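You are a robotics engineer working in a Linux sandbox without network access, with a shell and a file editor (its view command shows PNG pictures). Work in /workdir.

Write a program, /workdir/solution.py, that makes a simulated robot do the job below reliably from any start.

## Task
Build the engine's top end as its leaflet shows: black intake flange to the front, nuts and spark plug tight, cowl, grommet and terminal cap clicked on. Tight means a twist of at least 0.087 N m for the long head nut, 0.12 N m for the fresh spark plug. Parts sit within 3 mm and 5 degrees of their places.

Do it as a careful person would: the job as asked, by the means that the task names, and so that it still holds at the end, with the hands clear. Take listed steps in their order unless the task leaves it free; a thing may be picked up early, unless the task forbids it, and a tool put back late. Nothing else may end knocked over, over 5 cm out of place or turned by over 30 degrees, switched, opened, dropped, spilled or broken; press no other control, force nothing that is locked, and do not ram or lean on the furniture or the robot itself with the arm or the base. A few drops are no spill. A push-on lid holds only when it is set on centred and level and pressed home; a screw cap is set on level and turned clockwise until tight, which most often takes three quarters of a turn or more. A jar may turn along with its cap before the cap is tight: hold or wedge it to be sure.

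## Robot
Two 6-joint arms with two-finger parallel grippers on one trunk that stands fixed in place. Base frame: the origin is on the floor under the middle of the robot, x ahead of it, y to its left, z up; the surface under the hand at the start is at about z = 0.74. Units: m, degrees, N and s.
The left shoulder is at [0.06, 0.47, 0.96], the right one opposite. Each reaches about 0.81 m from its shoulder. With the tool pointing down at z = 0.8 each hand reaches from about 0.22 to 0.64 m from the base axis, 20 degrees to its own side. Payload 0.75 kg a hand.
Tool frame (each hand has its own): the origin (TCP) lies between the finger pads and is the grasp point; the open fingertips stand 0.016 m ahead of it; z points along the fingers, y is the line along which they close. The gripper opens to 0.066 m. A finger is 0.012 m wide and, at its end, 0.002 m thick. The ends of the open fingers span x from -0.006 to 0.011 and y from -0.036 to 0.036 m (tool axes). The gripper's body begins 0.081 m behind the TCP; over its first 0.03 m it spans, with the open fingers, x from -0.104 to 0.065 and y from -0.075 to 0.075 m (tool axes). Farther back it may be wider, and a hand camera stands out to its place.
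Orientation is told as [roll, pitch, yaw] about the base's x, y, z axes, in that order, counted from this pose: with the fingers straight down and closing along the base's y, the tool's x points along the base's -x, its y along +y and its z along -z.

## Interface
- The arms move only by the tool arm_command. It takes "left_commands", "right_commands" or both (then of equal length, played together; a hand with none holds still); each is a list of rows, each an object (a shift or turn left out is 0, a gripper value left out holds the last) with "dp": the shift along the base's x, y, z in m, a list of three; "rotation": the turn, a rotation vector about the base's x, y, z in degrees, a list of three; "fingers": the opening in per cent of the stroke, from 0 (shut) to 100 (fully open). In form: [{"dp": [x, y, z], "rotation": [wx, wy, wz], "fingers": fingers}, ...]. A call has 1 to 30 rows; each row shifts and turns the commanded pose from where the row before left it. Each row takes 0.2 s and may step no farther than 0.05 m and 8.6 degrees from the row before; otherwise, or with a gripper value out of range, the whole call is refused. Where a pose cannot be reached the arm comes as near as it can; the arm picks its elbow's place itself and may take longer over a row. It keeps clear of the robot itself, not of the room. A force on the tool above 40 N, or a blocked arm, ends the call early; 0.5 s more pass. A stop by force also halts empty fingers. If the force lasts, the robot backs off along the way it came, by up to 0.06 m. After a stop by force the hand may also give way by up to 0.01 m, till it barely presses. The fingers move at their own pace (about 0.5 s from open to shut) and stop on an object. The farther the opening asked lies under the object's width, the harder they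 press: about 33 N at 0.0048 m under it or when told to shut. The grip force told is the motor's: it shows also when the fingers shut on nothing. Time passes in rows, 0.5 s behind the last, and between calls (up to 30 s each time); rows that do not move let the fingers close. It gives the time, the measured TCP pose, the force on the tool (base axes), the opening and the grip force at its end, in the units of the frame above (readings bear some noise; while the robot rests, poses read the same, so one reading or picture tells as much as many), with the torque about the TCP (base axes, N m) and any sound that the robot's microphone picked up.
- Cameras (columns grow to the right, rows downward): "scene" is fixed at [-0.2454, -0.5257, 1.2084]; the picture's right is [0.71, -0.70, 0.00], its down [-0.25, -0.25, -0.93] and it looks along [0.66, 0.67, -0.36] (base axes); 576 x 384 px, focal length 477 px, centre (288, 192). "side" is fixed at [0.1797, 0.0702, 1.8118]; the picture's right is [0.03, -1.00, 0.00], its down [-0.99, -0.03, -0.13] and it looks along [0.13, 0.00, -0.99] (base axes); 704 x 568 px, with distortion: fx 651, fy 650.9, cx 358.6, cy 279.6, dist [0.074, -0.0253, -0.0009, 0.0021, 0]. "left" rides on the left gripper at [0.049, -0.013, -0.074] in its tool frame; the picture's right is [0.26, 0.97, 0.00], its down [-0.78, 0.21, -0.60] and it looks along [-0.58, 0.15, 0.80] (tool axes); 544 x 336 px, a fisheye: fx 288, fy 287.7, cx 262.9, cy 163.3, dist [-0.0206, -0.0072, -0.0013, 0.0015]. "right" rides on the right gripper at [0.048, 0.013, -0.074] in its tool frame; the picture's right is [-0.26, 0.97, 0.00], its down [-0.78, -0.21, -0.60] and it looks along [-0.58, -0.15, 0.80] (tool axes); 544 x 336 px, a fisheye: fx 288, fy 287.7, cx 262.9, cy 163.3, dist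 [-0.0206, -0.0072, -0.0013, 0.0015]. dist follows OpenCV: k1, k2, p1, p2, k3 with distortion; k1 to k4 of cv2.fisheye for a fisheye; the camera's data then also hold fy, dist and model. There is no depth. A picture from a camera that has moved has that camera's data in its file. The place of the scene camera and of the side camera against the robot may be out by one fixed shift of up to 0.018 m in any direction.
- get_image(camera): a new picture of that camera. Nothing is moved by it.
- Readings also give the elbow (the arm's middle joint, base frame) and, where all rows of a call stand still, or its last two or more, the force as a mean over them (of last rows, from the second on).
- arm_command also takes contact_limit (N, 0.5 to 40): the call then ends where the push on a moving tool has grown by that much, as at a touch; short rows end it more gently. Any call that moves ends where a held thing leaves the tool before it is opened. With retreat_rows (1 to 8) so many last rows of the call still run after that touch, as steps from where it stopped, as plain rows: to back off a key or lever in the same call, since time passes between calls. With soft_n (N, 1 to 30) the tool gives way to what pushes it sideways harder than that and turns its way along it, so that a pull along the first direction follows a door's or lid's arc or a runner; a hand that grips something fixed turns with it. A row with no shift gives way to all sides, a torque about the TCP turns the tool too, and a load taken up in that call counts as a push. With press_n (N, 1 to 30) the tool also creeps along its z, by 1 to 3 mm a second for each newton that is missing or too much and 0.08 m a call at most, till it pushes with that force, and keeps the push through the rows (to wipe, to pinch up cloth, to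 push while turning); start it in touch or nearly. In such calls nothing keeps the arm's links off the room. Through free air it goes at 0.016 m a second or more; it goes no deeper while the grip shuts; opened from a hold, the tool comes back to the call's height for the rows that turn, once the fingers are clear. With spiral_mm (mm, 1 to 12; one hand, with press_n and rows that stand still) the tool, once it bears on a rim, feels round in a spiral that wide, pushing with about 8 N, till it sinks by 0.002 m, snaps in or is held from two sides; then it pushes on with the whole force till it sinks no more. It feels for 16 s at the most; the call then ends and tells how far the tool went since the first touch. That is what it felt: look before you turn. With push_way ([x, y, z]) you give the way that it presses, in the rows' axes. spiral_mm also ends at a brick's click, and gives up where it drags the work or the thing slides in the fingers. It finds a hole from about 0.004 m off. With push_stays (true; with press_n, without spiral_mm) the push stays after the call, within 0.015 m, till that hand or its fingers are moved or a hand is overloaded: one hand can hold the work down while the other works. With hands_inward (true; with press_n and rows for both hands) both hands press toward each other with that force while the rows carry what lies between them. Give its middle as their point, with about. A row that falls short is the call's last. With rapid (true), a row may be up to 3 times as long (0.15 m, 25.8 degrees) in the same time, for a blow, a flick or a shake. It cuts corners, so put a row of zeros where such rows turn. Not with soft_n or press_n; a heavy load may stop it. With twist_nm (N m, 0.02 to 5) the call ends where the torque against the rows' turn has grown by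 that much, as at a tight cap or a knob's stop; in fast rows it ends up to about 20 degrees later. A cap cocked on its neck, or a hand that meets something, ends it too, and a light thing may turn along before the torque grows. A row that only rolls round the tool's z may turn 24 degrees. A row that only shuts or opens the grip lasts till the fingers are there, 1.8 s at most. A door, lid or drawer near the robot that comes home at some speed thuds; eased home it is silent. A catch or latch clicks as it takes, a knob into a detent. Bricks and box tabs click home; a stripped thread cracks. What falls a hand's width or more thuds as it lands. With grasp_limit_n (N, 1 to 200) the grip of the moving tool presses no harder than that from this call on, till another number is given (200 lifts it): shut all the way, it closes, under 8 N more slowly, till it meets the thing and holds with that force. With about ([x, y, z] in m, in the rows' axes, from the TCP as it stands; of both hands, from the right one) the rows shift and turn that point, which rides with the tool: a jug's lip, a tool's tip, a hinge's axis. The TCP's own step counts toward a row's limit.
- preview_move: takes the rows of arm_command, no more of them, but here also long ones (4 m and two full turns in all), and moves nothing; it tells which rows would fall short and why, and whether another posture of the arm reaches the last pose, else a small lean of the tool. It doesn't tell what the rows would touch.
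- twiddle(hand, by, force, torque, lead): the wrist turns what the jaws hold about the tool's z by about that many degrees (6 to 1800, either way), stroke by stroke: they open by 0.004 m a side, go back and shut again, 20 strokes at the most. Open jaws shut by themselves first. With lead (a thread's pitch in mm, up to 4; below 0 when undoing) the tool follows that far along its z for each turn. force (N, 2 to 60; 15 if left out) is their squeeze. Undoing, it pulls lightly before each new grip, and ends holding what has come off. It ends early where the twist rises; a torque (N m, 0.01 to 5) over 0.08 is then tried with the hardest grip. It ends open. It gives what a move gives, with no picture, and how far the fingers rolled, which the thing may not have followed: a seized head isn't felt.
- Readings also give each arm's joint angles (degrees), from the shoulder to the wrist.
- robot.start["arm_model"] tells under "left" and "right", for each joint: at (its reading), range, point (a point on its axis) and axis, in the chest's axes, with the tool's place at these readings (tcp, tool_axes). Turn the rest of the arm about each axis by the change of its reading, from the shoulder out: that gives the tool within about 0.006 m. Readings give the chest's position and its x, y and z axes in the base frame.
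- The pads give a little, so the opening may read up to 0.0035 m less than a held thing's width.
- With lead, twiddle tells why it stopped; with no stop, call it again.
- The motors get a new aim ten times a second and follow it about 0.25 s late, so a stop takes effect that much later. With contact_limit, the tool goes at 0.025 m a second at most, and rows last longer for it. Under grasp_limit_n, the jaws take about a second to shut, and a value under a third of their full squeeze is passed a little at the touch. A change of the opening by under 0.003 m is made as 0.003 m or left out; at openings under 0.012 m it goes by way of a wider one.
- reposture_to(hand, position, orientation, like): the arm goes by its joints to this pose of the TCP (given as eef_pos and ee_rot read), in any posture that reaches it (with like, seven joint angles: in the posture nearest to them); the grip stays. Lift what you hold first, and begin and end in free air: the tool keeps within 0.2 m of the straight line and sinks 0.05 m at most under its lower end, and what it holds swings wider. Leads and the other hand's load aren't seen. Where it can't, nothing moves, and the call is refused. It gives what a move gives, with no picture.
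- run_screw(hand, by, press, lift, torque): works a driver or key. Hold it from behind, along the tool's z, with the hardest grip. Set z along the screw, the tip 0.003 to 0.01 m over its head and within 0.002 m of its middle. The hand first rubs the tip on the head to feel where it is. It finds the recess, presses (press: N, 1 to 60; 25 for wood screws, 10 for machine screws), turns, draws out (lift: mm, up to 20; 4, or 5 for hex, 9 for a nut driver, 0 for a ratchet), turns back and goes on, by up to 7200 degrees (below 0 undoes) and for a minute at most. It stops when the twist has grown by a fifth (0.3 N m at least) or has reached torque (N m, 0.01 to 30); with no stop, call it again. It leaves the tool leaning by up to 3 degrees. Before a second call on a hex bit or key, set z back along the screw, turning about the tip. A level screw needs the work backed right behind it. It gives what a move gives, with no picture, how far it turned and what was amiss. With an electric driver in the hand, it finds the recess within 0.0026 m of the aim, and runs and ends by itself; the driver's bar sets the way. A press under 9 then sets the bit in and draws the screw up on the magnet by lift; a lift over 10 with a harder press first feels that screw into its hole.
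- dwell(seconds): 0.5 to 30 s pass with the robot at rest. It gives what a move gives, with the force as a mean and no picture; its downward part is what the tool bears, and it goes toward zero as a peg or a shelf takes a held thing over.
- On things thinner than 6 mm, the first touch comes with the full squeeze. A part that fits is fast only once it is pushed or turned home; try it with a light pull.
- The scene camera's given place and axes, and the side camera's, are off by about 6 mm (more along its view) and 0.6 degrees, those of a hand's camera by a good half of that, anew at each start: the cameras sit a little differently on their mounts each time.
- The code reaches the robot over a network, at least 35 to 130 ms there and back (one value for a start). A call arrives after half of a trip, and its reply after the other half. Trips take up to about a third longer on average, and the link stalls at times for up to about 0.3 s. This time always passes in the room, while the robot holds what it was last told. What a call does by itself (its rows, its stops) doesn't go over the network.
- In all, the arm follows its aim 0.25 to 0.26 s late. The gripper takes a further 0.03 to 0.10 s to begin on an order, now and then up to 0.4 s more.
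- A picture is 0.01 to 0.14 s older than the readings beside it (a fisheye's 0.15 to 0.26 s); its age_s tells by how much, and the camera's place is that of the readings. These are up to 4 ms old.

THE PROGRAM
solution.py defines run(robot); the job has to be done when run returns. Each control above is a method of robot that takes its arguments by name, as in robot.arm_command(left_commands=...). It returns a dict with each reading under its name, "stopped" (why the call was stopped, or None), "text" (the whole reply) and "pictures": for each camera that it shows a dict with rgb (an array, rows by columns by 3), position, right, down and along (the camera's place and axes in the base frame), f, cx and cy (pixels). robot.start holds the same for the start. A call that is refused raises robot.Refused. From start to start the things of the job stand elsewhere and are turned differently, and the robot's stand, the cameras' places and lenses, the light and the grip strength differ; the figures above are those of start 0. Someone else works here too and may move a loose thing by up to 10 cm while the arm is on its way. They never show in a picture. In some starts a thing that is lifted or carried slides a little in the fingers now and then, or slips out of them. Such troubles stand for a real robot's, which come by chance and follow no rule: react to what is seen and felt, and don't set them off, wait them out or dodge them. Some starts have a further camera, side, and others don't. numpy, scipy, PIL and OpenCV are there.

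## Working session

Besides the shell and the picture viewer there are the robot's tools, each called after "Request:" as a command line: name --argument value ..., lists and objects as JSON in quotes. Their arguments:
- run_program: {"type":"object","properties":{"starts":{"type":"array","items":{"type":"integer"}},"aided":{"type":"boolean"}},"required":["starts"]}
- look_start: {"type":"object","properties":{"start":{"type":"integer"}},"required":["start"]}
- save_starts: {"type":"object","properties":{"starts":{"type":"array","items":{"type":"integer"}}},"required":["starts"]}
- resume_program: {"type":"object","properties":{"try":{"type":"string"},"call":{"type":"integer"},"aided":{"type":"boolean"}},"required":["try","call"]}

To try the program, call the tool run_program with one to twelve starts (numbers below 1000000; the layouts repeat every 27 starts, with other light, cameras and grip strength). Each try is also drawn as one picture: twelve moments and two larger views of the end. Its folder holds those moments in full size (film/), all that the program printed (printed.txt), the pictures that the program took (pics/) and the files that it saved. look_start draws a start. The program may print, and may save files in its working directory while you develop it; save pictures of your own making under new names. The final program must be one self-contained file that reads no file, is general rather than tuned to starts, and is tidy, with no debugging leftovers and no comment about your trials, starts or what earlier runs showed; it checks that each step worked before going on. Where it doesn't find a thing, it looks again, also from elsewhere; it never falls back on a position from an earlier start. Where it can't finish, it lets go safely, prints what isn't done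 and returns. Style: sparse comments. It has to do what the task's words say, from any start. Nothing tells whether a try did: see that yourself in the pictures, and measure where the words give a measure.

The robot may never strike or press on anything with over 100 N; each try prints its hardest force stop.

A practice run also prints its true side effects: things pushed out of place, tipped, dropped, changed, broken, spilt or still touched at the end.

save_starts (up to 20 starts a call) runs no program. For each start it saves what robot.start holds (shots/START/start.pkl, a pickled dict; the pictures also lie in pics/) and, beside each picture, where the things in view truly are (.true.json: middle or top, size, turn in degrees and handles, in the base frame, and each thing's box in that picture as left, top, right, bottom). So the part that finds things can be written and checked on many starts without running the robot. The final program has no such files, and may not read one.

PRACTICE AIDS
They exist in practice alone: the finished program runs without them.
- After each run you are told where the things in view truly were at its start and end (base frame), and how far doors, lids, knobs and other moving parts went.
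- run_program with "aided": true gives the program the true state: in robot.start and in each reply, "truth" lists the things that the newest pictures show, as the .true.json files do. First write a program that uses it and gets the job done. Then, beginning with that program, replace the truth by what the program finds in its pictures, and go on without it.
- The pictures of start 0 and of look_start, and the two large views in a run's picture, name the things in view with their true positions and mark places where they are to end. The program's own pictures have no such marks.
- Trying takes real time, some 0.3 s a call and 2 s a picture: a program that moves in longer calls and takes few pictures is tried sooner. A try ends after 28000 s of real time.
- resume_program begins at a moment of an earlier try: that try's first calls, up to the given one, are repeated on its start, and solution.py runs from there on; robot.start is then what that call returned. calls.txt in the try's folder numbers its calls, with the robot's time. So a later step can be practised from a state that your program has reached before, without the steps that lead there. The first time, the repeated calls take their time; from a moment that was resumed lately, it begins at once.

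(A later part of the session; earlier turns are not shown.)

```bash
cd /workdir; cat w/src/d_vision.py w/src/e_arm.py
```

```text
# ---------------------------------------------------------------- pictures

def sample(image, uv):
    uv = uv.astype(np.float32)
    return cv2.remap(image, uv[..., 0], uv[..., 1], cv2.INTER_CUBIC, borderMode=cv2.BORDER_REPLICATE)


class View:
    """A hand camera's picture, with the frames of the hand and the camera when it was taken."""
    BINS, PAD = 8, 70

    def __init__(self, picture, hand, mount, gap):
        self.rgb = np.ascontiguousarray(picture['rgb'])
        self.focal = np.array([picture['f'], picture.get('fy', picture['f'])])
        self.centre = np.array([picture['cx'], picture['cy']])
        self.bend = np.r_[np.asarray(picture['dist'])[3::-1], 1.0]
        self.size = np.array(self.rgb.shape[1::-1])
        self.hand, self.gap = Frame(hand), gap
        self.camera = Frame(mount, parent=self.hand)
        self.tone = cv2.GaussianBlur(np.sqrt(self.rgb.astype(np.float32) + 8) * 16, (0, 0), 0.6)
        self.clear = self.clear_of_fingers()

    @property
    def eye(self):
        return self.camera.pose[:3, 3]

    def project(self, points):
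        X = carry(inverse(self.camera.pose), points)
        r = norm(X[..., :2]) + 1e-9
        angle = np.arctan2(r, X[..., 2])
        return X[..., :2] * (angle * np.polyval(self.bend, np.minimum(angle, 1.4) ** 2) / r)[..., None] * self.focal + self.centre

    def ray(self, uv):
        x = (np.asarray(uv, float) - self.centre) / self.focal
        angle = r = norm(x)[..., None] + 1e-9
        for _ in range(5):
            angle = r / np.polyval(self.bend, angle ** 2)
        return np.concatenate([x / r * np.sin(angle), np.cos(angle)], -1) @ self.camera.pose[:3, :3].T

    def on_level(self, uv, z):
        way = self.ray(uv)
        return self.eye + way * (z - self.eye[2]) / np.minimum(way[..., 2:], -1e-3)

    @cached_property
    def tints(self):
        """Brightness, redness and blueness of each pixel as logarithms, counted from those of the table."""
        rgb = np.log(cv2.GaussianBlur(self.rgb.astype(np.float32), (0, 0), 0.8) + 6)
        v, u = np.nonzero(self.clear[::6, ::6])
        x, y, _ = self.on_level(6 * np.c_[u, v], 0).T
        table = (np.abs(x + 30) < 180) & (np.abs(y - 30) < 330)
        r, g, b = np.moveaxis(rgb - np.median(rgb[6 * v, 6 * u][table | (table.sum() < 80)], 0), -1, 0)
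        return np.stack([g, r - g, b - g], -1)

    @cached_property
    def bare(self):
        """Where the picture shows the bare table: wide, smooth patches of its colour."""
        tone = cv2.GaussianBlur(self.tone, (0, 0), 0.9)
        slope = norm(np.concatenate([cv2.Sobel(tone, -1, 1, 0), cv2.Sobel(tone, -1, 0, 1)], -1)) / 8
        light, red, blue = np.moveaxis(self.tints, -1, 0)
        smooth = self.clear & (slope < max(2.2, 3 * np.median(slope[self.clear])))
        smooth &= (np.abs(red) < 0.2) & (np.abs(blue) < 0.25) & (light > -0.9)
        smooth = cv2.morphologyEx(smooth.astype(np.uint8), cv2.MORPH_OPEN, np.ones((5, 5), np.uint8))
        labels = cv2.connectedComponents(smooth, connectivity=4)[1]
        area = np.bincount(labels.ravel())
        table = (area > 1500) & (np.abs(np.bincount(labels.ravel(), (blue - red).ravel())) < 0.12 * area)
        return cv2.dilate(table[labels] * smooth, np.ones((3, 3), np.uint8)) > 0

    def clear_of_fingers(self):
        mask = np.zeros(self.size[::-1], np.uint8)
        for solid in finger_solids(self.gap):
            a, b = solid.corners[:, None], solid.corners[None]
            points = np.concatenate([(a + t * (b - a)).reshape(-1, 3) for t in (0, 0.25, 0.5)])
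            uv = self.project(carry(self.hand.pose, points))
            cv2.fillConvexPoly(mask, cv2.convexHull(np.round(uv).astype(np.int32)), 1)
        mask = cv2.dilate(mask, np.ones((5, 5), np.uint8))
        v, u = np.indices(mask.shape)
        mask[norm((np.stack([u, v], -1) - self.centre) / self.focal) > LENS_RIM] = 1
        mask[:3] = mask[-3:] = mask[:, :3] = mask[:, -3:] = 1
        return mask == 0

    def at(self, image, uv):
        i = np.clip(np.round(uv).astype(int), 0, self.size - 1)
        return image[i[..., 1], i[..., 0]]

    def shows(self, uv):
        return self.at(self.clear, uv)

    def outline(self, body, blockers=()):
        """The body's edge points that this camera should see, as rows of point and tangent in the body's frame."""
        T = body.pose
        edges = body.shape.edges[body.shape.facing(carry(inverse(T), self.eye))]
        edges = edges[self.shows(self.project(carry(T, edges[:, :3])))]
        for other in [body] + [b for b in blockers if b is not body]:
            back = inverse(other.pose)
            edges = edges[~other.shape.hides(carry(back @ T, edges[:, :3]), carry(back, self.eye))]
        return edges[:, :6]

    def across(self, T, edges):
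        """World points, their pixels, the edges' normals in the picture and the pixel shift along these per mm."""
        P, tangent = carry(T, edges[:, :3]), edges[:, 3:6] @ T[:3, :3].T
        side = unit(np.cross(P - self.eye, tangent))
        uv, ahead, aside = self.project(np.stack([P, P + 0.1 * tangent, P + 0.1 * side]))
        normal = unit(ahead - uv)[:, ::-1] * [1, -1]
        return P, uv, normal, side * ((aside - uv) * normal).sum(1)[:, None] / 0.1

    def find_edges(self, uv, normal, reach):
        """Distance along each normal to the likeliest edge, and how much that edge counts."""
        steps = np.arange(-reach - 1, reach + 1.01, 0.5)
        line = uv[:, None] + steps[:, None] * normal[:, None]
        tangent = (normal[:, ::-1] * [1, -1])[:, None]
        a, b, c = (sample(self.tone, line + k * tangent) for k in (-1, 0, 1))
        mean = (a + b + c) / 3
        G = norm(mean[:, 2:] - mean[:, :-2])
        straight = G[:, 1:-1] > 0.9 * norm(c - a)[:, 2:-2]
        peak = (G[:, 1:-1] >= G[:, 2:]) & (G[:, 1:-1] >= G[:, :-2]) & straight
        merit = peak * np.sqrt(G[:, 1:-1]) * np.exp(-0.5 * (steps[2:-2] / (0.8 * reach)) ** 2)
        rows, i = np.arange(len(uv)), merit.argmax(1) + 1
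        before, top, after = G[rows, i - 1], G[rows, i], G[rows, i + 1]
        distance = steps[i + 1] + np.clip(0.25 * (before - after) / (before - 2 * top + after - 1e-9), -0.5, 0.5)
        return distance, (merit.max(1) > 0) * np.clip((top - 3) / 10, 0, 1)

    @cached_property
    def maps(self):
        """For each edge direction, how near every pixel is to such an edge, in per cent."""
        gx, gy = cv2.Sobel(self.tone, -1, 1, 0) / 8, cv2.Sobel(self.tone, -1, 0, 1) / 8
        xx, yy, xy = (gx * gx).sum(2), (gy * gy).sum(2), (gx * gy).sum(2)
        strength, angle = np.sqrt(xx + yy), 0.5 * np.arctan2(2 * xy, xx - yy)
        v, u = np.indices(strength.shape)
        here, step = np.stack([u, v], -1), np.stack([np.cos(angle), np.sin(angle)], -1)
        ridge = (strength >= sample(strength, here + step)) & (strength >= sample(strength, here - step))
        edge = ridge * np.clip((strength - 2.5) / 7, 0, 1) * self.clear
        maps = []
        for k in range(self.BINS):
            match = edge * np.clip(3 * np.cos(2 * angle - 2 * np.pi * k / self.BINS) - 1.6, 0, 1)
            near = cv2.GaussianBlur(cv2.dilate(match.astype(np.float32), np.ones((2, 2), np.uint8), anchor=(0, 0)), (0, 0), 0.9)
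            maps.append(np.pad(100 * np.where(self.clear, near, 0.15), self.PAD, constant_values=15))
        return np.array(maps).astype(np.uint8)

    def matches(self, T, edges, shifts):
        """How well an outline matches the picture at each of these shifts, in pixels."""
        _, uv, normal, _ = self.across(T, edges[::len(edges) // 160 + 1])
        k = np.round(np.arctan2(normal[:, 1], normal[:, 0]) / np.pi * self.BINS).astype(int) % self.BINS
        u, v = (np.clip(np.floor(uv).astype(int), 0, self.size - 1) + self.PAD).T
        du, dv = np.moveaxis(np.clip(np.round(shifts).astype(int), -self.PAD, self.PAD), -1, 0)
        _, rows, columns = self.maps.shape
        return self.maps.ravel()[((k * rows + v) * columns + u) + (dv * columns + du)[..., None]].mean(-1) / 100


def square_grid(reach, step=1.0):
    steps = step * np.arange(-int(reach / step), int(reach / step) + 1)
    return np.stack(np.meshgrid(steps, steps, indexing='ij'), -1)


def refine(pairs, free, blockers=(), reaches=(4, 3, 2, 1.5, 1.5)):
    """Moves the free frames till, for each pair of a view and a body, the body's edges lie on the picture's.

    free maps a frame to (expected pose, spread of its six nudges). Gives the share of each body's edge
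    points that each view confirms, with their number, and the information that the pictures hold.
    """
    frames = list(free)
    bodies = list(dict.fromkeys([body for _, body in pairs] + list(blockers)))
    support = {}
    for step, reach in enumerate(reaches):
        if step % 2 == 0:
            outlines = {(view, body): view.outline(body, bodies) for view, body in pairs}
        H, g = np.zeros((6 * len(frames),) * 2), np.zeros(6 * len(frames))
        for (view, body), edges in outlines.items():
            support[view, body] = 0.0, len(edges)
            if len(edges) < 4:
                continue
            P, uv, normal, slope = view.across(body.pose, edges)
            distance, trust = view.find_edges(uv, normal, reach)
            J = np.zeros((len(P), len(g)))
            for i, frame in enumerate(frames):
                sign = (frame in body.chain()) - (frame in view.camera.chain())
                if sign:
                    axes = frame.parent.pose[:3, :3] if frame.parent else np.eye(3)
                    J[:, 6 * i:6 * i + 6] = sign * np.c_[np.radians(np.cross(P - frame.pose[:3, 3], slope)) @ axes, slope @ axes]
            weight = trust / (1 + (distance / (0.3 * reach)) ** 2) / (0.4 * reach) ** 2
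            H += J.T @ (J * weight[:, None])
            g += J.T @ (weight * distance)
            support[view, body] = np.mean((trust > 0.15) & (np.abs(distance) < 0.8)), len(edges)
        if frames:
            prior = np.concatenate([np.asarray(free[f][1], float) ** -2 for f in frames])
            drift = np.concatenate([offset(f.local, free[f][0]) for f in frames])
            d = np.linalg.solve(H + np.diag(prior), g - prior * drift)
            for i, frame in enumerate(frames):
                frame.local = nudged(frame.local, d[6 * i:6 * i + 6])
    return support, H


def spread(degrees, mm):
    return np.r_[np.broadcast_to(degrees, 3), np.broadcast_to(mm, 3)]


def share(support):
    shares, counts = np.array(list(support.values())).T
    return shares @ counts / max(counts.sum(), 1)


# ---------------------------------------------------------------- the arms

class Calibration:
    """Takes joint readings to the true pose of the fingers, learned from pictures of the engine."""
    SPREAD = np.r_[0.3, 0.3, 4, 60, 60, 4, 0.01, 3, 3, 3, 3, 3, 0.02, 0.15, 0.15, 0.8, 0.8, 0.02, 0.3, 0.3, 0.3, 0.6, 0.6, 0.6]

    def __init__(self, shoulder):
        self.shoulder, self.values, self.sights = shoulder, np.zeros(24), []

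    def terms(self, values):
        return nudged(self.shoulder, values[:6]), values[6:12], values[12:18], nudged(np.eye(4), values[18:])

    def hand(self, q, values=None, torques=None):
        base, zero, flex, tool = self.terms(self.values if values is None else values)
        return base @ links(q + zero + flex * (weight_torques(q) if torques is None else torques))[2] @ tool

    def joints(self, T):
        base, zero, flex, tool = self.terms(self.values)
        q = joints_for(inverse(base) @ T @ inverse(tool)) - zero
        return q - flex * weight_torques(q)

    def learn(self, q, T, information):
        slack = np.linalg.inv(information + np.diag(spread(10, 50.0) ** -2)) + np.diag(spread(0.1, 0.4) ** 2)
        self.sights.append((q, T, np.linalg.inv(np.linalg.cholesky(slack))))
        Q, seen, weights = map(np.array, zip(*self.sights))
        torques = weight_torques(Q)

        def misfit(values):
            miss = np.einsum('nij,nj->ni', weights, offset(seen, self.hand(Q, values, torques)))
            miss *= (1 + (miss ** 2).sum(1, keepdims=True) / 40) ** -0.25
            return np.r_[miss.ravel(), values / self.SPREAD]
        self.values = least_squares(misfit, self.values, x_scale=self.SPREAD, max_nfev=12).x


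class Arm:
    """One arm. Its joints trail their command by a sag and a band of friction, which every move allows for."""
    GIVE = np.array([0.3, 0.28, 0.45, 1.3, 1.2, 1.5])

    def __init__(self, rig, side):
        self.rig, self.side = rig, side
        s = 1 if side == 'left' else -1
        self.shoulder = shift(60, s * 470, 960)
        self.parked = joints_for(inverse(self.shoulder) @ tool_pose((330, s * 370, 1040), -s * 20, 3))
        self.calibration = Calibration(shift(-500, 0, -740) @ self.shoulder)
        self.mount = inverse(self.shoulder @ links(self.q)[2]) @ camera_pose(rig.robot.start['pictures'][side])
        self.command, self.bias, self.drift = self.q, np.zeros((2, 6)), np.eye(4)
        self.held, self.held_gap, self.slipped = None, 0.0, False

    def reading(self, name):
        return np.array(self.rig.reply[f'{self.side}_{name}'], float)

    @property
    def q(self):
        T = np.eye(4)
        T[:3, :3] = Rotation.from_euler('xyz', self.reading('ee_rot'), degrees=True).as_matrix()
        return joints_for(inverse(self.shoulder) @ shift(*self.reading('eef_pos') * 1000) @ T @ DOWN)

    @property
    def hand(self):
        return self.drift @ self.calibration.hand(self.q)

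    @property
    def pose(self):
        """Lets the arm stand as the parent frame of what it holds."""
        return self.hand

    def joints(self, T):
        return self.calibration.joints(inverse(self.drift) @ T)

    @property
    def gap(self):
        return float(self.reading('finger_gap')) * 1000

    @property
    def base(self):
        return self.calibration.terms(self.calibration.values)[0]

    def reset(self, q):
        """Goes to these joints by an absolute order, so that the commanded pose is known."""
        T = self.shoulder @ links(q)[2]
        like = np.insert(q * ([-1, 1, 1, -1, 1, -1] if self.side == 'left' else 1), 2, 0)
        self.rig.call('reposture_to', hand=self.side, position=list(T[:3, 3] / 1000), like=list(like),
                      orientation=list(Rotation.from_matrix((T @ DOWN)[:3, :3]).as_euler('xyz', degrees=True)))
        self.command = np.array(q, float)

    def send(self, commands, **options):
        """Plays joint commands as rows; a plain number among them sets the fingers' gap. False where the robot stopped early."""
        steps, last = [], self.command
        for q in commands:
            if np.ndim(q) == 0:
                steps.append((last, dict(fingers=float(np.clip(q / WIDE * 100, 0, 100)))))
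                continue
            d = offset(links(q)[2], links(last)[2])
            count = int(max(norm(d[:3]) / 7.9, norm(d[3:]) / 42, np.abs(q - last).max() / 9)) + 1
            steps += [(last + (q - last) * (i + 1) / count, {}) for i in range(count)]
            last = q
        while steps:
            batch, steps = steps[:30], steps[30:]
            poses = links([self.command] + [q for q, _ in batch])[2]
            rows = [dict(dp=list(d[3:] / 1000), rotation=list(d[:3]), **grip) for d, (_, grip) in zip(offset(poses[1:], poses[:-1]), batch)]
            reply = self.rig.call('arm_command', **{self.side + '_commands': rows}, **options)
            self.command = batch[-1][0]
            stopped = reply['stopped'] or 'short by' in reply['text']
            if stopped:
                self.command = self.q
            if self.held and (self.gap < 0.4 * self.held_gap or 'left the tool' in str(stopped)):
                self.slipped = True
                raise Trouble(f'the {self.held.kind.name} slipped from the fingers')
            if stopped:
                return False
        return True

    def lag(self, q, way):
        load = weight_torques(q)
        sag = np.array([0, 0.17 + 0.13 * load[1], 0.45, 0.9 * load[3], 0.15, 0])
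        band = np.array([0.11, 0.21 + 0.08 * load[1], 0.4, 0.18, 0.2, 0.1])
        return sag - way * band + np.where(way > 0, self.bias[0], self.bias[1])

    def follow(self, path, **options):
        """Moves the joints themselves through these readings, with gaps among them as in send."""
        last, command, commands = self.q, self.command, []
        for q in path:
            if np.ndim(q) == 0:
                commands += [command, q]
                continue
            moves = np.abs(q - last) > 0.04
            command = np.where(moves, q - self.lag(q, np.sign(q - last)), command)
            last = np.where(moves, q, last)
            commands.append(command)
        return self.send(commands, **options)

    def resync(self, q, gain=0.4):
        """After a move to q through free air: the commanded pose creeps away from what the rows add up to."""
        miss = self.q - q
        self.command = self.command + miss * np.where(np.abs(miss) > 0.8, 0.8, gain)

    def arc(self, q, start=None, pace=1.0):
        """Joint readings from start to q, evenly by the joints."""
        start = self.q if start is None else start
        poses = links(np.linspace(start, q, 9))[2]
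        d = offset(poses[1:], poses[:-1])
        count = int(max(norm(d[:, :3]).sum() / 6.5, norm(d[:, 3:]).sum() / 28, np.abs(q - start).max() / 8) / pace) + 1
        return np.linspace(start, q, count + 1)[1:]

    def line(self, T, start=None, step=8.0):
        """Joint readings that take the hand straight to T."""
        start = self.hand if start is None else start
        d = offset(T, start)
        count = int(max(norm(d[3:]) / step, norm(d[:3]) / 5)) + 1
        return self.joints(np.array([nudged(start, d * (i + 1) / count) for i in range(count)]))

    def steer(self, T, step=8.0, **options):
        path = self.line(T, step=step)
        if joint_margin(path).min() < -6:
            raise Trouble(f'the {self.side} arm cannot reach that far')
        return self.follow(path, **options)

    def settle(self, q):
        """One small correction toward these readings, learning what the lag model misses."""
        before = self.q
        self.follow([q])
        miss, moved = self.q - q, np.abs(self.q - before) > 0.04
        for row, way in enumerate((1, -1)):
            asked = (q - before) * way > 0.04
            self.bias[row] += asked * np.where(moved, 0.4, 0.8) * np.clip(miss, -0.5, 0.5)

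    def home_in(self, T, probes, tolerance, height=1.5, tries=10):
        """Settles on T till the probe points, given in the hand's frame, are that near sideways and in height."""
        q = self.joints(T)
        if joint_margin(q) < -6:
            raise Trouble(f'the {self.side} arm cannot reach that far')
        for _ in range(tries):
            miss = carry(self.hand, probes) - carry(T, probes)
            if norm(miss[:, :2]).max() < tolerance and abs(miss[:, 2].mean()) < height:
                return True
            self.settle(q)
            tolerance *= 1.05
        return False

    def fingers(self, gap, force=None):
        options = {} if force is None else dict(grasp_limit_n=force)
        self.send([gap, self.command], **options)

    def shove(self, point, force):
        """Adds this force at a point of the hand to what the soft joints press with."""
        moved = carry(self.drift @ self.calibration.hand(self.q + 0.01 * np.eye(6)), [point])[:, 0] - carry(self.hand, point)
        return self.send([self.command + self.GIVE * (moved / np.radians(0.01) / 1000 @ force)])

    def relax(self):
        """Stops pressing on whatever the hand touches."""
        self.send([self.q - self.lag(self.q, 0)])

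    def trust(self, view):
        """Takes the hand's pose as it was found in a picture."""
        self.drift = view.hand.local @ inverse(self.calibration.hand(view.q))

    def look(self):
        self.rig.rest()
        picture = self.rig.call('get_image', camera=self.side)['pictures'][self.side]
        view = View(picture, self.hand, self.mount, self.gap)
        view.arm, view.q = self, self.q
        return view


def camera_pose(picture):
    T = shift(*np.array(picture['position']) * 1000)
    T[:3, :3] = Rotation.from_matrix(np.c_[picture['right'], picture['down'], picture['along']]).as_matrix()
    return T


class Rig:
    def __init__(self, robot):
        self.robot, self.reply, self.still, self.clicks = robot, dict(robot.start), False, 0
        self.left, self.right = self.arms = Arm(self, 'left'), Arm(self, 'right')

    def call(self, name, **arguments):
        try:
            reply = getattr(self.robot, name)(**arguments)
        except self.robot.Refused as refusal:
            raise Trouble(f'the robot refused: {refusal}') from refusal
        self.reply.update({k: v for k, v in reply.items() if k != 'pictures'})
        self.still = name in ('dwell', 'get_image')
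        self.clicks += any('snap' in line or 'click' in line for line in reply['text'].splitlines() if line.startswith('heard'))
        return reply

    def rest(self):
        """Pictures come late, so the arms have to stand for a moment first."""
        if not self.still:
            self.call('dwell', seconds=0.5)

    def other(self, arm):
        return self.right if arm is self.left else self.left
```

```bash
cd /workdir; cat w/src/f_room.py w/src/g_find.py w/src/h_start.py
```

```text
# ---------------------------------------------------------------- keeping clear

def skin(solids, pitch):
    """Points spread over the faces of four-sided solids."""
    points = []
    for solid in solids:
        low, high = solid.corners[:4], solid.corners[4:]
        for t in np.linspace(0, 1, int(norm(high - low).max() / pitch) + 2):
            ring = low + t * (high - low)
            for a, b in zip(ring, np.roll(ring, -1, 0)):
                points.append(np.linspace(a, b, int(norm(b - a) / pitch) + 1, endpoint=False))
    return np.concatenate(points)


PALM_SOLIDS = [Solid(rectangle(76, 150), -135, -79, show=''), Solid(rectangle(36, 66, x=50), -115, -78, show=''),
               Solid(rectangle(70, 56, x=-70), -150, -88, show=''), Solid(rectangle(70, 70), -230, -135, show='')]
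PALM = skin(PALM_SOLIDS, 18)
BALLS = np.array([(0, 0, -5, 38), (0, 35, -55, 38), (0, -35, -55, 38), (0, 45, -105, 45), (0, -45, -105, 45),
                  (-72, 0, -115, 45), (45, 0, -92, 38), (0, 0, -165, 48)], float)


@lru_cache
def finger_skin(gap, pitch):
    return skin(finger_solids(gap), pitch)


def hand_shape(gap):
    return Shape(*finger_solids(gap, 's'), *PALM_SOLIDS)


def forearm(arm, Q):
    elbow, wrist, _ = (arm.base @ T for T in links(Q))
    t = np.linspace(0, 1, 9)[:, None]
    return elbow[..., None, :3, 3] * t + wrist[..., None, :3, 3] * (1 - t)


def balls(arm, Q):
    return np.concatenate([carry(arm.calibration.hand(Q), BALLS[:, :3]), forearm(arm, Q)], -2), np.r_[BALLS[:, 3], [45] * 9]


def apart(arm, Q, other, q=None):
    """Room between this arm, at each of the readings Q, and the other."""
    (here, r), (there, s) = balls(arm, Q), balls(other, other.q if q is None else q)
    return (norm(here[..., None, :] - there) - r[:, None] - s).min((-1, -2))


def widened(image, radius):
    return cv2.dilate(image, cv2.getStructuringElement(cv2.MORPH_ELLIPSE, (2 * radius + 1,) * 2))


class Relief:
    """The height of everything on the table on a 1 mm grid, and how deep the robot would reach into it."""
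    CORNER, SIZE = np.array([-400, -480]), (840, 1120)

    def __init__(self, bodies, floor):
        self.heights = floor.copy()
        for body in bodies:
            for solid in body.shape.solids:
                corners, T = carry(body.pose, solid.corners), body.pose @ solid.place
                cells = np.clip(corners[:, :2] - self.CORNER, 0, np.array(self.SIZE) - 2)
                (x0, y0), (x1, y1) = cells.min(0).astype(int), cells.max(0).astype(int) + 2
                mask = np.zeros((x1 - x0, y1 - y0), np.uint8)
                cv2.fillConvexPoly(mask, cv2.convexHull(np.round(cells - [x0, y0]).astype(np.int32)[:, ::-1].copy()), 1)
                if lean(T) < 10 and solid.holes and solid.holes[0][2] > 10:
                    cv2.circle(mask, tuple(np.round(T[:2, 3] - self.CORNER - [x0, y0]).astype(int)[::-1].tolist()), int(solid.holes[0][2]), 0, -1)
                patch = self.heights[x0:x1, y0:y1]
                patch[mask > 0] = np.maximum(patch[mask > 0], corners[:, 2].max())
        self.maps = {0: self.heights}

    def depth(self, points, margin):
        if margin not in self.maps:
            self.maps[margin] = widened(self.heights, margin)
        i = np.clip(np.nan_to_num(points[..., :2] - self.CORNER + 0.5), 0, np.array(self.SIZE) - 1).astype(np.int32)
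        return np.maximum(self.maps[margin][i[..., 0], i[..., 1]] - points[..., 2], 0).max(-1)

    def arm_depth(self, arm, Q, margin=0):
        palm = carry(arm.calibration.hand(Q), PALM) - [0, 0, 4 + margin]
        return np.maximum(self.depth(palm, 10 + margin), self.depth(forearm(arm, Q) - [0, 0, 40 + margin], 36))

    def reach_depth(self, arm, Q, margin):
        """The same for the whole arm with its fingers and its load."""
        points = finger_skin(round(arm.gap), 9)
        if arm.held:
            points = np.r_[points, carry(arm.held.local, arm.held.shape.corners[::2])]
        fingers = carry(arm.calibration.hand(Q), points) - [0, 0, margin]
        return np.maximum(self.depth(fingers, 4 + margin), self.arm_depth(arm, Q, margin))


def raised(q, height):
    """Joint readings with the hand that much higher, drawn in where the arm would have to stretch."""
    T = shift(z=height) @ links(q)[2]
    wrist = T[:3, 3] - HAND * T[:3, 2]
    T[:2, 3] -= unit(wrist[:2]) * max(0, norm(wrist[:2]) - np.sqrt(max(590 ** 2 - wrist[2] ** 2, 0)))
    up = joints_for(T)
    return np.clip(np.where(np.abs(up - q) < 60, up, q), JOINT_LOW + 3, JOINT_HIGH - 3) if height else q


def route(arm, goal, relief):
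    """Way points to the goal by the joints, and how near the way comes to anything."""
    start, best = arm.q, None
    for first, last in sorted(np.ndindex(5, 5), key=sum):
        stops = [start, raised(start, 55 * first), raised(goal, 55 * last), goal]
        Q = np.concatenate([arm.arc(b, a, pace=0.5) for a, b in zip(stops, stops[1:])])
        gap = apart(arm, Q, arm.rig.other(arm))
        risk = np.maximum(relief.reach_depth(arm, Q, 1), -gap)
        cost = 30 * risk.sum() + relief.reach_depth(arm, Q, 14).sum() + np.maximum(25 - gap, 0).sum() + 0.5 * len(Q)
        if best is None or cost < best[0]:
            best = cost, stops, risk[2:-2].max(initial=0)
        if cost <= 0.5 * len(Q):
            break
    return best[1:]


def travel(arm, goal, relief):
    stops, risk = route(arm, goal, relief)
    if risk > 6:
        raise Trouble(f'the {arm.side} arm has no free way')
    pace, arm.drift = 0.7 if arm.held else 1.0, np.eye(4)
    if not arm.follow(np.concatenate([arm.arc(b, a, pace) for a, b in zip(stops, stops[1:]) if np.abs(a - b).max() > 0.01] or [[goal]])):
        raise Trouble(f'the {arm.side} arm was stopped on its way')
    arm.resync(goal)


# ---------------------------------------------------------------- finding things

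CELL = 2
GROUND = np.stack(np.meshgrid(*[np.arange(c, c + n, CELL) for c, n in zip(Relief.CORNER, Relief.SIZE)], indexing='ij'), -1)


def cell(point):
    return tuple(np.clip(np.round((point[:2] - Relief.CORNER) / CELL).astype(int), 0, np.array(GROUND.shape[:2]) - 1))


def footprints(views):
    """The cells of the table that the views show, and those of them where something stands."""
    seen, bare = np.zeros((2,) + GROUND.shape[:2])
    for view in views:
        near = norm(GROUND - view.eye[:2]) < 330
        points = np.c_[GROUND[near], np.full(near.sum(), 3)]
        uv, weight = view.project(points), norm(points - view.eye) ** -2.0
        seen[near] += weight * view.shows(uv)
        bare[near] += weight * view.at(view.bare, uv)
    return seen > 0, (seen > 0) & (bare <= 0.35 * seen)


def covered(bodies, margin=0):
    mask = np.zeros(GROUND.shape[:2], np.uint8)
    for body in bodies:
        for solid in body.shape.solids:
            cells = (carry(body.pose, solid.corners)[:, :2] - Relief.CORNER) / CELL
            cv2.fillConvexPoly(mask, cv2.convexHull(np.round(cells[:, ::-1]).astype(np.int32)), 1)
    return widened(mask, margin // CELL) > 0


def nearest_views(views, point, count):
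    around = point + np.r_[np.eye(3), -np.eye(3)] * 4
    views = sorted(views, key=lambda view: norm(view.eye - point))
    return list(islice((view for view in views if view.shows(view.project(around)).all()), count))


def neighbours(bodies, point, reach=130):
    return [body for body in bodies if norm(body.pose[:2, 3] - point[:2]) < reach]


def play(kind):
    return min(7 + kind.radius / 5, 14)


def slid(part, views, blockers):
    """Slides a part over the table to where its edges match the views best. Gives that match."""
    grid = square_grid(play(part.kind), play(part.kind) / 11)
    total, count = np.zeros(grid.shape[:2], np.float32), 10
    for view in views:
        edges = view.outline(part, blockers)
        if len(edges) > 8:
            here, *moved = view.project(part.middle + [[0, 0, 0], [1, 0, 0], [0, 1, 0]])
            scores = view.matches(part.pose, edges, grid @ (moved - here)).astype(np.float32)
            total += len(edges) * (scores + cv2.dilate(scores, np.ones((3, 3), np.uint8))) / 2
            count += len(edges)
    part.local = shift(*grid.reshape(-1, 2)[total.argmax()]) @ part.local
    return total.max() / count


def fit(part, views, blockers, loose, reach=0, anchors=()):
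    """Fits a resting part to the views. Gives the share of its edges that they confirm."""
    free = {view.hand: (view.hand.local, spread(0.12, 0.5)) for view in views}
    free[part] = part.local, loose
    pairs = dict.fromkeys((view, body) for view in views for body in [part, *anchors])
    support, _ = refine(pairs, free, blockers, (9, 7, 6, 5)[4 - reach:] + (4, 3, 2, 1.5, 1.5))
    return share({pair: value for pair, value in support.items() if pair[1] is part})


def has_its_colour(part, views):
    """Whether the middling colour just inside a part's edges is that of its kind."""
    tints = [np.zeros((1, 3))]
    for view in views:
        edges = view.outline(part)
        P = carry(part.pose, edges[:, :3])
        side = unit(np.cross(P - view.eye, edges[:, 3:] @ part.pose[:3, :3].T))
        P = np.r_[P + 1.5 * side, P - 1.5 * side]
        tints.append(view.at(view.tints, view.project(P[hidden(part, P + 60 * unit(P - view.eye), view.eye)])))
    wanted = part.kind.tint
    return (np.abs(np.median(np.concatenate(tints), 0) - wanted) < [0.7, 0.15, 0.12] + [0, 0.3, 0.45] * np.abs(wanted)).all()


def intake_evidence(barrel, views, blockers):
    """Above 0 where the views show the orange intake port on the side where the barrel's frame has it."""
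    total = 0.0
    for side in 1, -1:
        port = carry(barrel.pose, [(-34.5 * side, y, 24 + z) for y, z in circle(2, count=4)])
        for view in views:
            facing, uv = unit(view.eye - port[0]) @ barrel.pose[:3, 0] * -side, view.project(port)
            if facing > 0.3 and view.shows(uv).all() and not any(hidden(b, port, view.eye).any() for b in blockers if b is not barrel):
                _, red, blue = view.at(view.tints, uv).mean(0)
                total += side * facing * np.clip(red - blue - 0.35, -0.3, 0.6)
    return total


def placements(kind, ground):
    """Every way that a thing of this kind could rest on these cells, roughly."""
    half = int(max(kind.radius, kind.height) / CELL) + 2
    i, j = cell(np.zeros(2))
    for rest in kind.rests:
        outline = covered([Part(kind, rest)])[i - half:i + half + 1, j - half:j + half + 1].astype(np.float32)
        cover = cv2.filter2D(ground.astype(np.float32), -1, outline / outline.sum(), borderType=cv2.BORDER_CONSTANT)
        points, cover = GROUND[cover > 0.5], cv2.GaussianBlur(cover, (0, 0), 2)[cover > 0.5]
        while len(points):
            point = points[cover.argmax()]
            yield shift(*point) @ rest
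            others = np.abs(points - point).max(1) > 1.3 * play(kind)
            others &= (cover > cover.max() - 0.1) | (norm(points - point) > 0.8 * half * CELL)
            points, cover = points[others], cover[others]


def rests_on(part, relief):
    """Whether a part would lie on what is under it, neither sunk into it nor in the air."""
    points = carry(part.pose, part.shape.corners * [0.6, 0.6, 1])
    return relief.depth(points, 0) < 2.5 and relief.depth(points - [0, 0, 4], 0) > 0


def detect(kind, poses, views, bodies, allowed, count=1):
    """The best things of this kind that the views show near these poses, each with the share of its edges that show."""
    slides = []
    for pose in poses:
        part = Part(kind, pose)
        score = slid(part, nearest_views(views, part.middle, 3), neighbours(bodies, part.middle, 90) * (kind is RAILS))
        slides.append((score, part))
    fitted, hands = [], [view.hand.local for view in views]
    for _, part in sorted(slides, key=lambda s: -s[0])[:100 * count]:
        if len(fitted) < 6 + 5 * count and sum(norm(part.middle - other.middle) < 8 for _, other in fitted) < 5 and allowed(part):
            seen_by = nearest_views(views, part.middle, 4)
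            loose = spread([6, 6, 5] if kind.height < 3 else [1.5, 1.5, 5], [3, 3, 0.6])
            fitted.append((fit(part, seen_by, neighbours(bodies, part.middle), loose) if seen_by else 0, part))
            for view, hand in zip(views, hands):
                view.hand.local = hand
    best = []
    for support, part in sorted(fitted, key=lambda f: -f[0]):
        if support > kind.sure and all(norm((part.middle - other.middle)[:2]) > 1.5 * kind.radius for _, other in best):
            best.append((support, part))
    return best[:count]


def opened(mask, radius):
    disc = cv2.getStructuringElement(cv2.MORPH_ELLIPSE, (2 * (radius // CELL) + 1,) * 2)
    return cv2.morphologyEx(mask.astype(np.uint8), cv2.MORPH_OPEN, disc) > 0


def without_shadows(taken, known):
    """The taken cells but for the known ones and the scraps that hang on to these."""
    labels = cv2.connectedComponents(opened(taken & ~known, 4).astype(np.uint8))[1]
    scraps = np.unique(labels[widened(known.astype(np.uint8), 2) > 0])
    scraps = scraps[(scraps > 0) & (np.bincount(labels.ravel())[scraps] < 300)]
    return taken & ~known & ~np.isin(labels, scraps)


def behind_the_rim(taken):
    x, y = np.moveaxis(GROUND, -1, 0)
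    rim = (taken[:, np.abs(y[0]) < 300].mean(1) > 0.8) & (x[:, 0] < -180)
    return x > x[rim, 0].max(initial=-999)


def on_table(taken):
    """The cells that belong neither to the table's surroundings nor to a leaflet."""
    vast = cv2.morphologyEx(taken.astype(np.uint8), cv2.MORPH_OPEN, np.ones((41, 61), np.uint8))
    return (widened(vast, 7) == 0) & behind_the_rim(taken)


def clutter_heights(unknown, body_front):
    """Heights to keep above, for cells that hold unknown things: wider things count as higher, and leaflets lean back."""
    x = GROUND[..., 0]
    things = (opened(unknown, 4) & behind_the_rim(unknown)).astype(np.uint8)
    heights = np.where(things, np.minimum(8 + 2.3 * CELL * cv2.distanceTransform(things, cv2.DIST_L2, 3), 60), -0.5)
    walls = cv2.morphologyEx(things * (x > 100), cv2.MORPH_CLOSE, np.ones((1, 41), np.uint8))
    walls = np.maximum.accumulate(cv2.morphologyEx(walls, cv2.MORPH_OPEN, np.ones((11, 61), np.uint8)), 0)
    heights = np.where(walls, np.clip(2.3 * CELL * np.cumsum(walls, 0), heights, 280), heights)
    heights[x < body_front] = 98
    return np.kron(heights, np.ones((CELL, CELL))).astype(np.float32)


# ---------------------------------------------------------------- getting to know the arms

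def fit_fingers(arm):
    """Finds where the camera truly sits against the fingers."""
    views = []
    for gap in WIDE, 34:
        arm.fingers(gap)
        views.append(arm.look())
    arm.fingers(WIDE)
    hand = Frame(np.eye(4))
    camera, pairs = Frame(arm.mount, parent=hand), []
    for view in views:
        view.camera = camera
        view.clear[3:-3, 3:-3] = True
        pairs.append((view, Frame(np.eye(4), finger_lines(view.gap), hand)))
    best, expected = (0.0, arm.mount), {camera: (arm.mount, spread(1.0, 4.0))}
    for guess in np.r_[np.zeros((1, 3)), 4 * np.eye(3), -4 * np.eye(3)]:
        camera.local = shift(*guess) @ arm.mount
        support, _ = refine(pairs, expected, reaches=(24, 18, 14, 10, 8, 6, 4, 3, 2, 1.5, 1.5))
        best = max(best, (share(support), camera.local), key=lambda b: b[0])
        if best[0] > 0.85:
            break
    if best[0] > 0.7:
        arm.mount = best[1]
    return best[0] > 0.7


def fit_view(view, bodies, blockers=(), reach=6, turns=(0,)):
    """Corrects the hand's pose in a view by things whose places are known. Gives the support and the information."""
    start, best = view.hand.local, None
    edges = np.concatenate([np.c_[carry(b.pose, e[:, :3]), e[:, 3:] @ b.pose[:3, :3].T]
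                            for b in bodies for e in [view.outline(b, list(bodies) + list(blockers))]])
    if len(edges) < 30:
        return 0.0, np.zeros((6, 6))
    middle, eye, shifts = edges[:, :3].mean(0), view.eye, square_grid(reach).reshape(-1, 2)

    def swung(T, rotation):
        return shift(*eye) @ nudged(np.eye(4), np.r_[rotation, 0, 0, 0]) @ shift(*-eye) @ T
    for angle in turns:
        view.hand.local = swung(start, unit(middle - eye) * angle)
        scores, here = view.matches(np.eye(4), edges, shifts), view.project(middle)
        if best is None or scores.max() > best[0]:
            there = here + shifts[scores.argmax()]
            best = scores.max(), swung(view.hand.local, np.degrees(np.cross(view.ray(there), view.ray(here))))
    view.hand.local = best[1]
    loose = spread(reach / 8, reach / 3)
    reaches = (8, 6, 5) * (reach > 20) + (4, 3, 2, 1.5, 1.5)
    support, information = refine([(view, b) for b in bodies], {view.hand: (start, loose)}, blockers, reaches)
    return share(support), information


def camera_poses(arm, target, distances, elevations, azimuths, rolls):
    """Hand poses whose camera has the target just clear of the fingertips, and the numbers that made each."""
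    grid = np.stack(np.meshgrid(distances, elevations, azimuths, rolls, indexing='ij'), -1).reshape(-1, 4)
    way = unit(TIP + [8, 0, 10] - arm.mount[:3, 3])
    aim = np.eye(4)
    aim[:3, :3] = np.array([np.cross([0, 1, 0], way), np.cross(way, np.cross([0, 1, 0], way)), way])
    aim[:3, :3] = unit(aim[:3, :3])
    back = np.zeros((len(grid), 4, 4)) + np.eye(4)
    back[:, 2, 3] = -grid[:, 0]
    return tool_pose(target, grid[:, 2], 90 - grid[:, 1], grid[:, 3]) @ back @ aim @ shift(*-arm.mount[:3, 3]), grid


def aim(arm, target, distance, elevation, azimuth, roll=0):
    """Looks at the target from above all things, as nearly from there as the arm can."""
    azimuth += heading(np.subtract(target, arm.base[:3, 3]))
    poses, grid = camera_poses(arm, target, distance + np.array([0, 30, 60]), elevation + np.arange(-24, 25, 6),
                               azimuth + np.arange(-20, 21, 10), [roll])
    Q = arm.calibration.joints(poses)
    cost = norm((grid - [distance, elevation, azimuth, roll]) / [3, 1, 1, 1])
    cost[(joint_margin(Q) < 4) | (poses[:, 2, 3] < STUD_TOP + 45)] = np.inf
    if np.isinf(cost.min()):
        return None
    arm.follow(arm.arc(Q[cost.argmin()]))
    return arm.look()


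def blue_patches(view):
    """Middle and size of each blue patch on the table, the largest first."""
    _, red, blue = np.moveaxis(view.tints, -1, 0)
    mask = ((blue - red > 0.75) & (blue > 0.35) & view.clear).astype(np.uint8)
    count, labels = cv2.connectedComponents(cv2.dilate(mask, np.ones((15, 15), np.uint8)))
    for k in np.argsort(-np.bincount(labels[mask > 0], minlength=count))[:4]:
        uv = np.argwhere((labels == k) & (mask > 0))[:, ::-1]
        if len(uv) > 120:
            middle, size, _ = cv2.minAreaRect(view.on_level(uv, 5)[:, :2].astype(np.float32))
            if norm(np.array(middle)) < 240:
                yield np.array(middle), size


def find_engine(arm, engine):
    """Sets the world frame by the engine on its blue plate."""
    targets, tried = [(0, 20), (-60, -80), (-60, 120), (80, -80), (80, 120)], []
    while targets:
        tried.append(targets.pop(0))
        view = aim(arm, (*tried[-1], 0), 400, 55, 0)
        for middle, size in blue_patches(view) if view else []:
            if norm(np.subtract(tried, middle)).min() > 20:
                targets.insert(0, middle)
            if 85 < min(size) and max(size) < 165:
                start, moved = view.hand.local, shift(*[9.75, 0] - middle)
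                view.hand.local = moved @ start
                support, information = fit_view(view, [engine], reach=30, turns=np.arange(-12, 13, 3))
                if support > 0.55:
                    arm.calibration = Calibration(moved @ arm.calibration.shoulder)
                    arm.calibration.learn(view.q, view.hand.local, information)
                    return True
                view.hand.local = start
    return False


def calibrate(arm, engine):
    for place in ((300, 55, 0, 0), (260, 65, 30, 0), (260, 60, -30, 0), (240, 75, 0, 60), (240, 75, 0, -60), (230, 45, 20, 20),
                  (230, 40, -25, -20), (210, 55, 45, 0), (300, 35, 0, 0), (210, 55, -45, 0), (190, 50, 0, 0)):
        view = aim(arm, (0, 0, 85), *place)
        if view:
            early = len(arm.calibration.sights) < 6
            support, information = fit_view(view, [engine], reach=40 if early else 12, turns=np.arange(-6, 7, 3) if early else (0,))
            if support > 0.6:
                arm.calibration.learn(view.q, view.hand.local, information)
    return len(arm.calibration.sights) >= 7
```

```bash
cd /workdir; cat w/src/j_bench.py w/src/k_plan.py
```

```text
# ---------------------------------------------------------------- the table

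class Bench:
    """What is known of the table, and the looks that keep it known."""
    WHOLE = [(x, y) for ys in ((80, 210, 340), (-40, -150, -260)) for i, x in enumerate((-160, -30, 100)) for y in ys[::(-1) ** i]]

    def __init__(self, rig):
        self.rig, self.engine, self.things = rig, Frame(np.eye(4), CRANKCASE), []
        self.unknown, self.unseen = np.ones((2,) + GROUND.shape[:2], bool)
        self.last_seen = {}
        x = np.arange(Relief.SIZE[0]) + Relief.CORNER[0]
        self.floor = np.tile(np.clip(2.3 * (x[:, None] - 140), 70, 280), Relief.SIZE[1]).astype(np.float32)

    def bodies(self, without=()):
        return [self.engine] + [p for p in self.things if p.parent is None and p not in without]

    def stack(self):
        return [self.engine] + [p for p in self.things if p.mounted]

    def loose(self, *kinds):
        return [p for p in self.things if p.kind in kinds and not p.mounted]

    def relief(self, without=()):
        return Relief(self.bodies(without), self.floor)

    def forget(self, part):
        self.last_seen[part.kind] = part.middle[:2]
        self.things.remove(part)

    def park(self, arm):
        if np.abs(arm.q - arm.parked).max() > 3:
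            travel(arm, arm.parked, self.relief())

    def vantage(self, arm, target, distance, elevation, azimuth, relief):
        """Takes the best picture of the target that the arm can, the azimuth counted from its own side."""
        azimuth += heading(target - arm.base[:3, 3])
        poses, grid = camera_poses(arm, target, distance + np.array([0, 20, 45, 80, 130]), np.arange(20, 91, 5),
                                   azimuth + np.arange(-45, 46, 15), [0])
        Q = arm.calibration.joints(poses)
        cost = norm((grid - [distance, elevation, azimuth, 0]) / [2, 1, 1.5, 1]) + 999 * (joint_margin(Q) < 4)
        best = np.argsort(cost)[:min(150, (cost < 999).sum())]
        if len(best):
            best = best[(relief.reach_depth(arm, Q[best], 8) == 0) & (apart(arm, Q[best], self.rig.other(arm)) > 20)]
        for i in best[:40]:
            eye = carry(poses[i], arm.mount[:3, 3])
            if norm(target[:2]) < 50 or not any(hidden(body, target[None], eye).any() for body in self.stack()):
                travel(arm, Q[i], relief)
                return arm.look()
        return None

    def learn(self, view):
        """Improves an arm's calibration by a view that shows enough of the engine."""
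        stack, hand = self.stack(), view.hand.local
        if sum(len(view.outline(body, stack)) for body in stack) > 120:
            support, information = fit_view(view, stack, reach=8)
            if support > 0.6:
                view.arm.calibration.learn(view.q, view.hand.local, information)
                view.arm.trust(view)
                return True
        view.hand.local = hand
        return False

    def survey(self, spots, distance=280):
        """Looks down on these spots and takes in what stands round them."""
        views, relief = [], self.relief()
        for arm in self.rig.arms:
            mine = [spot for spot in spots if (spot[1] > 20) == (arm.side == 'left')]
            if mine:
                self.park(self.rig.other(arm))
                arm.fingers(WIDE)
            for i, spot in enumerate(mine):
                view = self.vantage(arm, np.r_[spot, 0.0], distance, 85, 30 * (-1) ** i, relief)
                if view:
                    self.learn(view)
                    views.append(view)
        for view in views:
            view.hand.local = view.arm.calibration.hand(view.q)
        self.take_in(views, np.min([norm(GROUND - spot) for spot in spots], 0) < 0.5 * distance)

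    def take_in(self, views, area):
        seen, taken = footprints(views)
        self.unknown = np.where(seen & (area | self.unseen), taken, self.unknown) & ~covered([self.engine], 6)
        self.unseen &= ~seen
        ground = taken & area & on_table(self.unknown)
        for kind in KINDS:
            missing = kind.count - sum(p.kind is kind for p in self.things)
            if missing:
                below = self.loose(*SHARES_GROUND.get(kind, ()))
                free = (ground | covered(below) & area) & ~covered(self.bodies(below), 4)
                surface = Relief(below, np.full(Relief.SIZE, -0.01, np.float32))

                def allowed(part):
                    return ((kind.radius > 15 or free[cell(part.middle)]) and (kind is not WASHER or rests_on(part, surface))
                            and has_its_colour(part, nearest_views(views, part.middle, 3)))
                found = detect(kind, placements(kind, free), views, self.bodies(), allowed, missing)
                log('found', kind.name, [(round(s, 2), np.round(p.middle), round(lean(p.pose))) for s, p in found])
                for _, thing in found:
                    if kind in (RAILS, RACK, BLOCK):
                        thing.local = shift(*thing.pose[:2, 3]) @ turn('z', heading(thing.pose[:, 0]))
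                    self.things.append(thing)
        self.unknown = without_shadows(self.unknown, covered(self.bodies(), 8))
        self.floor = clutter_heights(self.unknown, self.rig.left.base[0, 3] + 116)

    def searches(self, kind):
        """Ever more thorough sets of spots to look at, each with the distance to look from."""
        if kind in self.last_seen:
            yield self.last_seen.pop(kind) + 60 * np.array([(-1, -1), (-1, 1), (1, 1), (1, -1)]), 260
        yield self.WHOLE, 280
        count, _, stats, middles = cv2.connectedComponentsWithStats(opened(self.unknown, 2).astype(np.uint8))
        spots = [Relief.CORNER + CELL * middles[i, ::-1] for i in range(1, count) if 15 < stats[i, cv2.CC_STAT_AREA] < 2500]
        spots = sorted(spots, key=norm)[:8] + [carry(p.pose, [0, y, 0])[:2] for p in self.loose(*SHARES_GROUND.get(kind, ())) for y in (-45, 45)]
        for spot in spots:
            yield spot + 12 * np.array([(-1, 0), (0, 1), (1, 0)]), 170
        yield np.add(self.WHOLE, 45), 240

    def find(self, kind):
        """The loose parts of a kind, searched for where none is known."""
        for spots, distance in () if self.loose(kind) else self.searches(kind):
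            self.survey(spots, distance)
            if self.loose(kind):
                break
        return self.loose(kind)

    def examine(self, arm, part):
        """Takes close looks at a resting part and finds its pose anew."""
        kind, relief = part.kind, self.relief()
        self.park(self.rig.other(arm))
        arm.fingers(WIDE)
        views = [self.vantage(arm, part.middle, 135 + kind.radius, *way, relief) for way in ((55, 40), (80, -20))]
        views = [view for view in views if view]
        poses = [part.pose] + [shift(*part.middle[:2]) @ rest for rest in kind.rests]
        surface = Relief(self.bodies([part]), np.full(Relief.SIZE, -0.01, np.float32))
        found = detect(kind, poses, views, self.bodies([part]), lambda p: kind is not WASHER or rests_on(p, surface))
        log('examine', kind.name, arm.side, [(round(s, 2), p.middle - part.middle, round(lean(p.pose))) for s, p in found], error_of(found and found[0][1] or part))
        if not found:
            shot(views, [part], part)
            self.forget(part)
            raise Trouble(f'the {kind.name} is no longer where it was')
        part.local = found[0][1].local
        fit(part, views, neighbours(self.bodies(), part.middle), spread(3, [2, 2, 1]))
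        shot(views, [part], part)
        if kind is BARREL:
            self.find_intake(arm, part, views, relief)
        return views

    def find_intake(self, arm, barrel, views, relief):
        evidence = intake_evidence(barrel, views, self.bodies())
        for side in 0, 180, 35, 215, -35, 145:
            azimuth = wrapped(heading(barrel.pose[:, 0]) + side - heading(barrel.middle - arm.base[:3, 3]))
            if abs(evidence) < 0.25 and abs(azimuth) < 115:
                view = self.vantage(arm, barrel.middle, 180, 40, azimuth, relief)
                evidence += intake_evidence(barrel, [view] if view else [], self.bodies())
        log('intake', evidence)
        if evidence < 0:
            barrel.local = barrel.local @ turn('z', 180)


# ---------------------------------------------------------------- choosing grips

def effort(arm, tools, widths, rise, near, far):
    """The cost of having the tool at each of these poses, and of lifting it from there.

    The fingers must not reach into the relief near and should keep some way from the relief far.
    """
    Q = arm.calibration.joints(tools)
    margin = np.minimum(joint_margin(Q), joint_margin(arm.calibration.joints(shift(z=rise) @ tools)))
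    cost = np.maximum(12 - margin, 0) ** 1.5 * 0.6 + np.maximum(np.abs(Q[..., 3]) - 45, 0) * 0.1 + np.abs(Q[..., 5]) * 0.02
    cost = np.where((margin > 0) & (tools[..., 2, 2] < -0.2), cost, np.inf)
    for width in np.unique(widths):
        at = np.isfinite(cost) & (widths == width)
        if at.any():
            points = carry(tools[at], finger_skin(min(round(width) + 7, WIDE), 4))
            cost[at] += (15 * near.depth(points, 0) + 2 * far.depth(points, 2) + 0.6 * far.depth(points, 6)
                         + 6 * near.arm_depth(arm, Q[at]) + 0.6 * near.arm_depth(arm, Q[at], 10))
    return cost


def over_a_stroke(cost):
    """For costs at turns of 15 degrees: the worst on the way from each to 60 degrees clockwise of it."""
    return np.max([np.roll(cost, k, 0) for k in range(5)], 0)


EVERY_15 = turn('z', np.arange(0, 360, 15))


class Planner:
    """Finds the cheapest way to bring a part to its seat, at once or by setting it down for a new grip."""
    REGRIP = 35

    def __init__(self, bench, part, seat):
        self.bench, self.part, self.seat, self.kind = bench, part, seat, part.kind
        self.clear = bench.relief([part])

    def at_seat(self, arm, tools, widths):
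        """The poses that the seat allows, and the cost of each with each of these grips."""
        seat, bench = self.seat, self.bench
        pose = shift(z=seat.drop) @ seat.pose
        poses = pose @ (EVERY_15 if seat.lead else self.kind.turns)
        near = Relief(bench.bodies([self.part]) + [Part(self.kind, pose)] * (self.kind.radius > 15), bench.floor)
        far = self.clear if self.kind.radius < 15 else bench.relief([self.part] + bench.stack())
        cost = effort(arm, poses[:, None] @ tools, widths, seat.clear + 16 - pose[2, 3], near, far)
        return poses, over_a_stroke(cost) if seat.lead else cost

    def at_rest(self, arm):
        poses = self.part.pose @ self.kind.twins
        near = self.bench.relief() if self.kind.radius > 15 else self.clear
        return effort(arm, poses[:, None] @ self.kind.tools, self.kind.widths, 40, near, self.clear) + self.kind.costs

    def stages(self):
        """Places to set the part down, each as the poses that come to the same."""
        kind, bench = self.kind, self.bench
        if kind.height < 3:
            ribs = {RACK: RACK_RIBS, RAILS: RAIL_RIBS} if kind is WASHER else {RAILS: (-45, 45)}
            others = [p for p in bench.things if p is not self.part and p.kind not in (RACK, RAILS)]
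            for pose in (holder.pose @ shift(0, y, RIB) for holder in bench.loose(*ribs) for y in ribs[holder.kind]):
                if all(norm(p.middle - pose[:3, 3]) > p.kind.radius + kind.radius + 6 for p in others):
                    yield shift(*pose[:3, 3]) @ turn('z', heading(pose[:, 0])) @ kind.turns
            if kind is not WASHER:
                return
        room = cv2.distanceTransform((self.clear.heights < 1).astype(np.uint8), cv2.DIST_L2, 3)
        for x, y in np.ndindex(5, 10):
            points = square_grid(24, 8).reshape(-1, 2).astype(int) + (55 * x - 150, 60 * y - 260)
            gaps = room[tuple((points - Relief.CORNER).T)]
            if gaps.max() > kind.radius + 28:
                spot = shift(*points[np.minimum(gaps, kind.radius + 50).argmax()])
                yaws = range(0, 360, 45) if kind is BARREL else (0, 30) if kind.period == 60 else (0,)
                yield from (spot @ turn('z', yaw) @ kind.turns for yaw in yaws)
                if kind.lies and not kind.flips:
                    yield from (spot @ kind.lying(yaw) @ kind.turns for yaw in range(0, 360, 60))

    def at_stage(self, arm, poses, tools, widths):
        return effort(arm, poses[:, None] @ tools, widths, 30, self.clear, self.clear)

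    def first_leg(self):
        """The cost of the whole way, and for its first leg the arm, the grip, the part's twin and the stage, if any."""
        arms, kind = self.bench.rig.arms, self.kind
        start = np.array([self.at_rest(arm) for arm in arms])
        end = np.array([self.at_seat(arm, kind.tools, kind.widths)[1].min(0) for arm in arms])
        options = [(start.min(1) + end, None)]
        if options[0][0].min() > self.REGRIP + 15:
            for poses in self.stages():
                middle = np.array([self.at_stage(arm, poses, kind.tools, kind.widths).min(0) for arm in arms])
                options.append((start.min(1) + middle + (middle + kind.costs + end).min() + self.REGRIP, poses))
        cost, stage = min(options, key=lambda option: option[0].min())
        side, way = np.unravel_index(cost.argmin(), cost.shape)
        log('plan', kind.name, arms[side].side, 'cost %.0f direct %.0f' % (cost.min(), options[0][0].min()), 'pick %.0f' % start[side, :, way].min(), 'way', way, 'w', kind.widths[way], 'tilt %.0f' % lean(kind.tools[way] @ DOWN), '' if stage is None else 'stage %s lean %.0f' % (stage[0, :3, 3].round(), lean(stage[0])))
        return cost.min(), arms[side], way, kind.twins[start[side, :, way].argmin()], stage
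```

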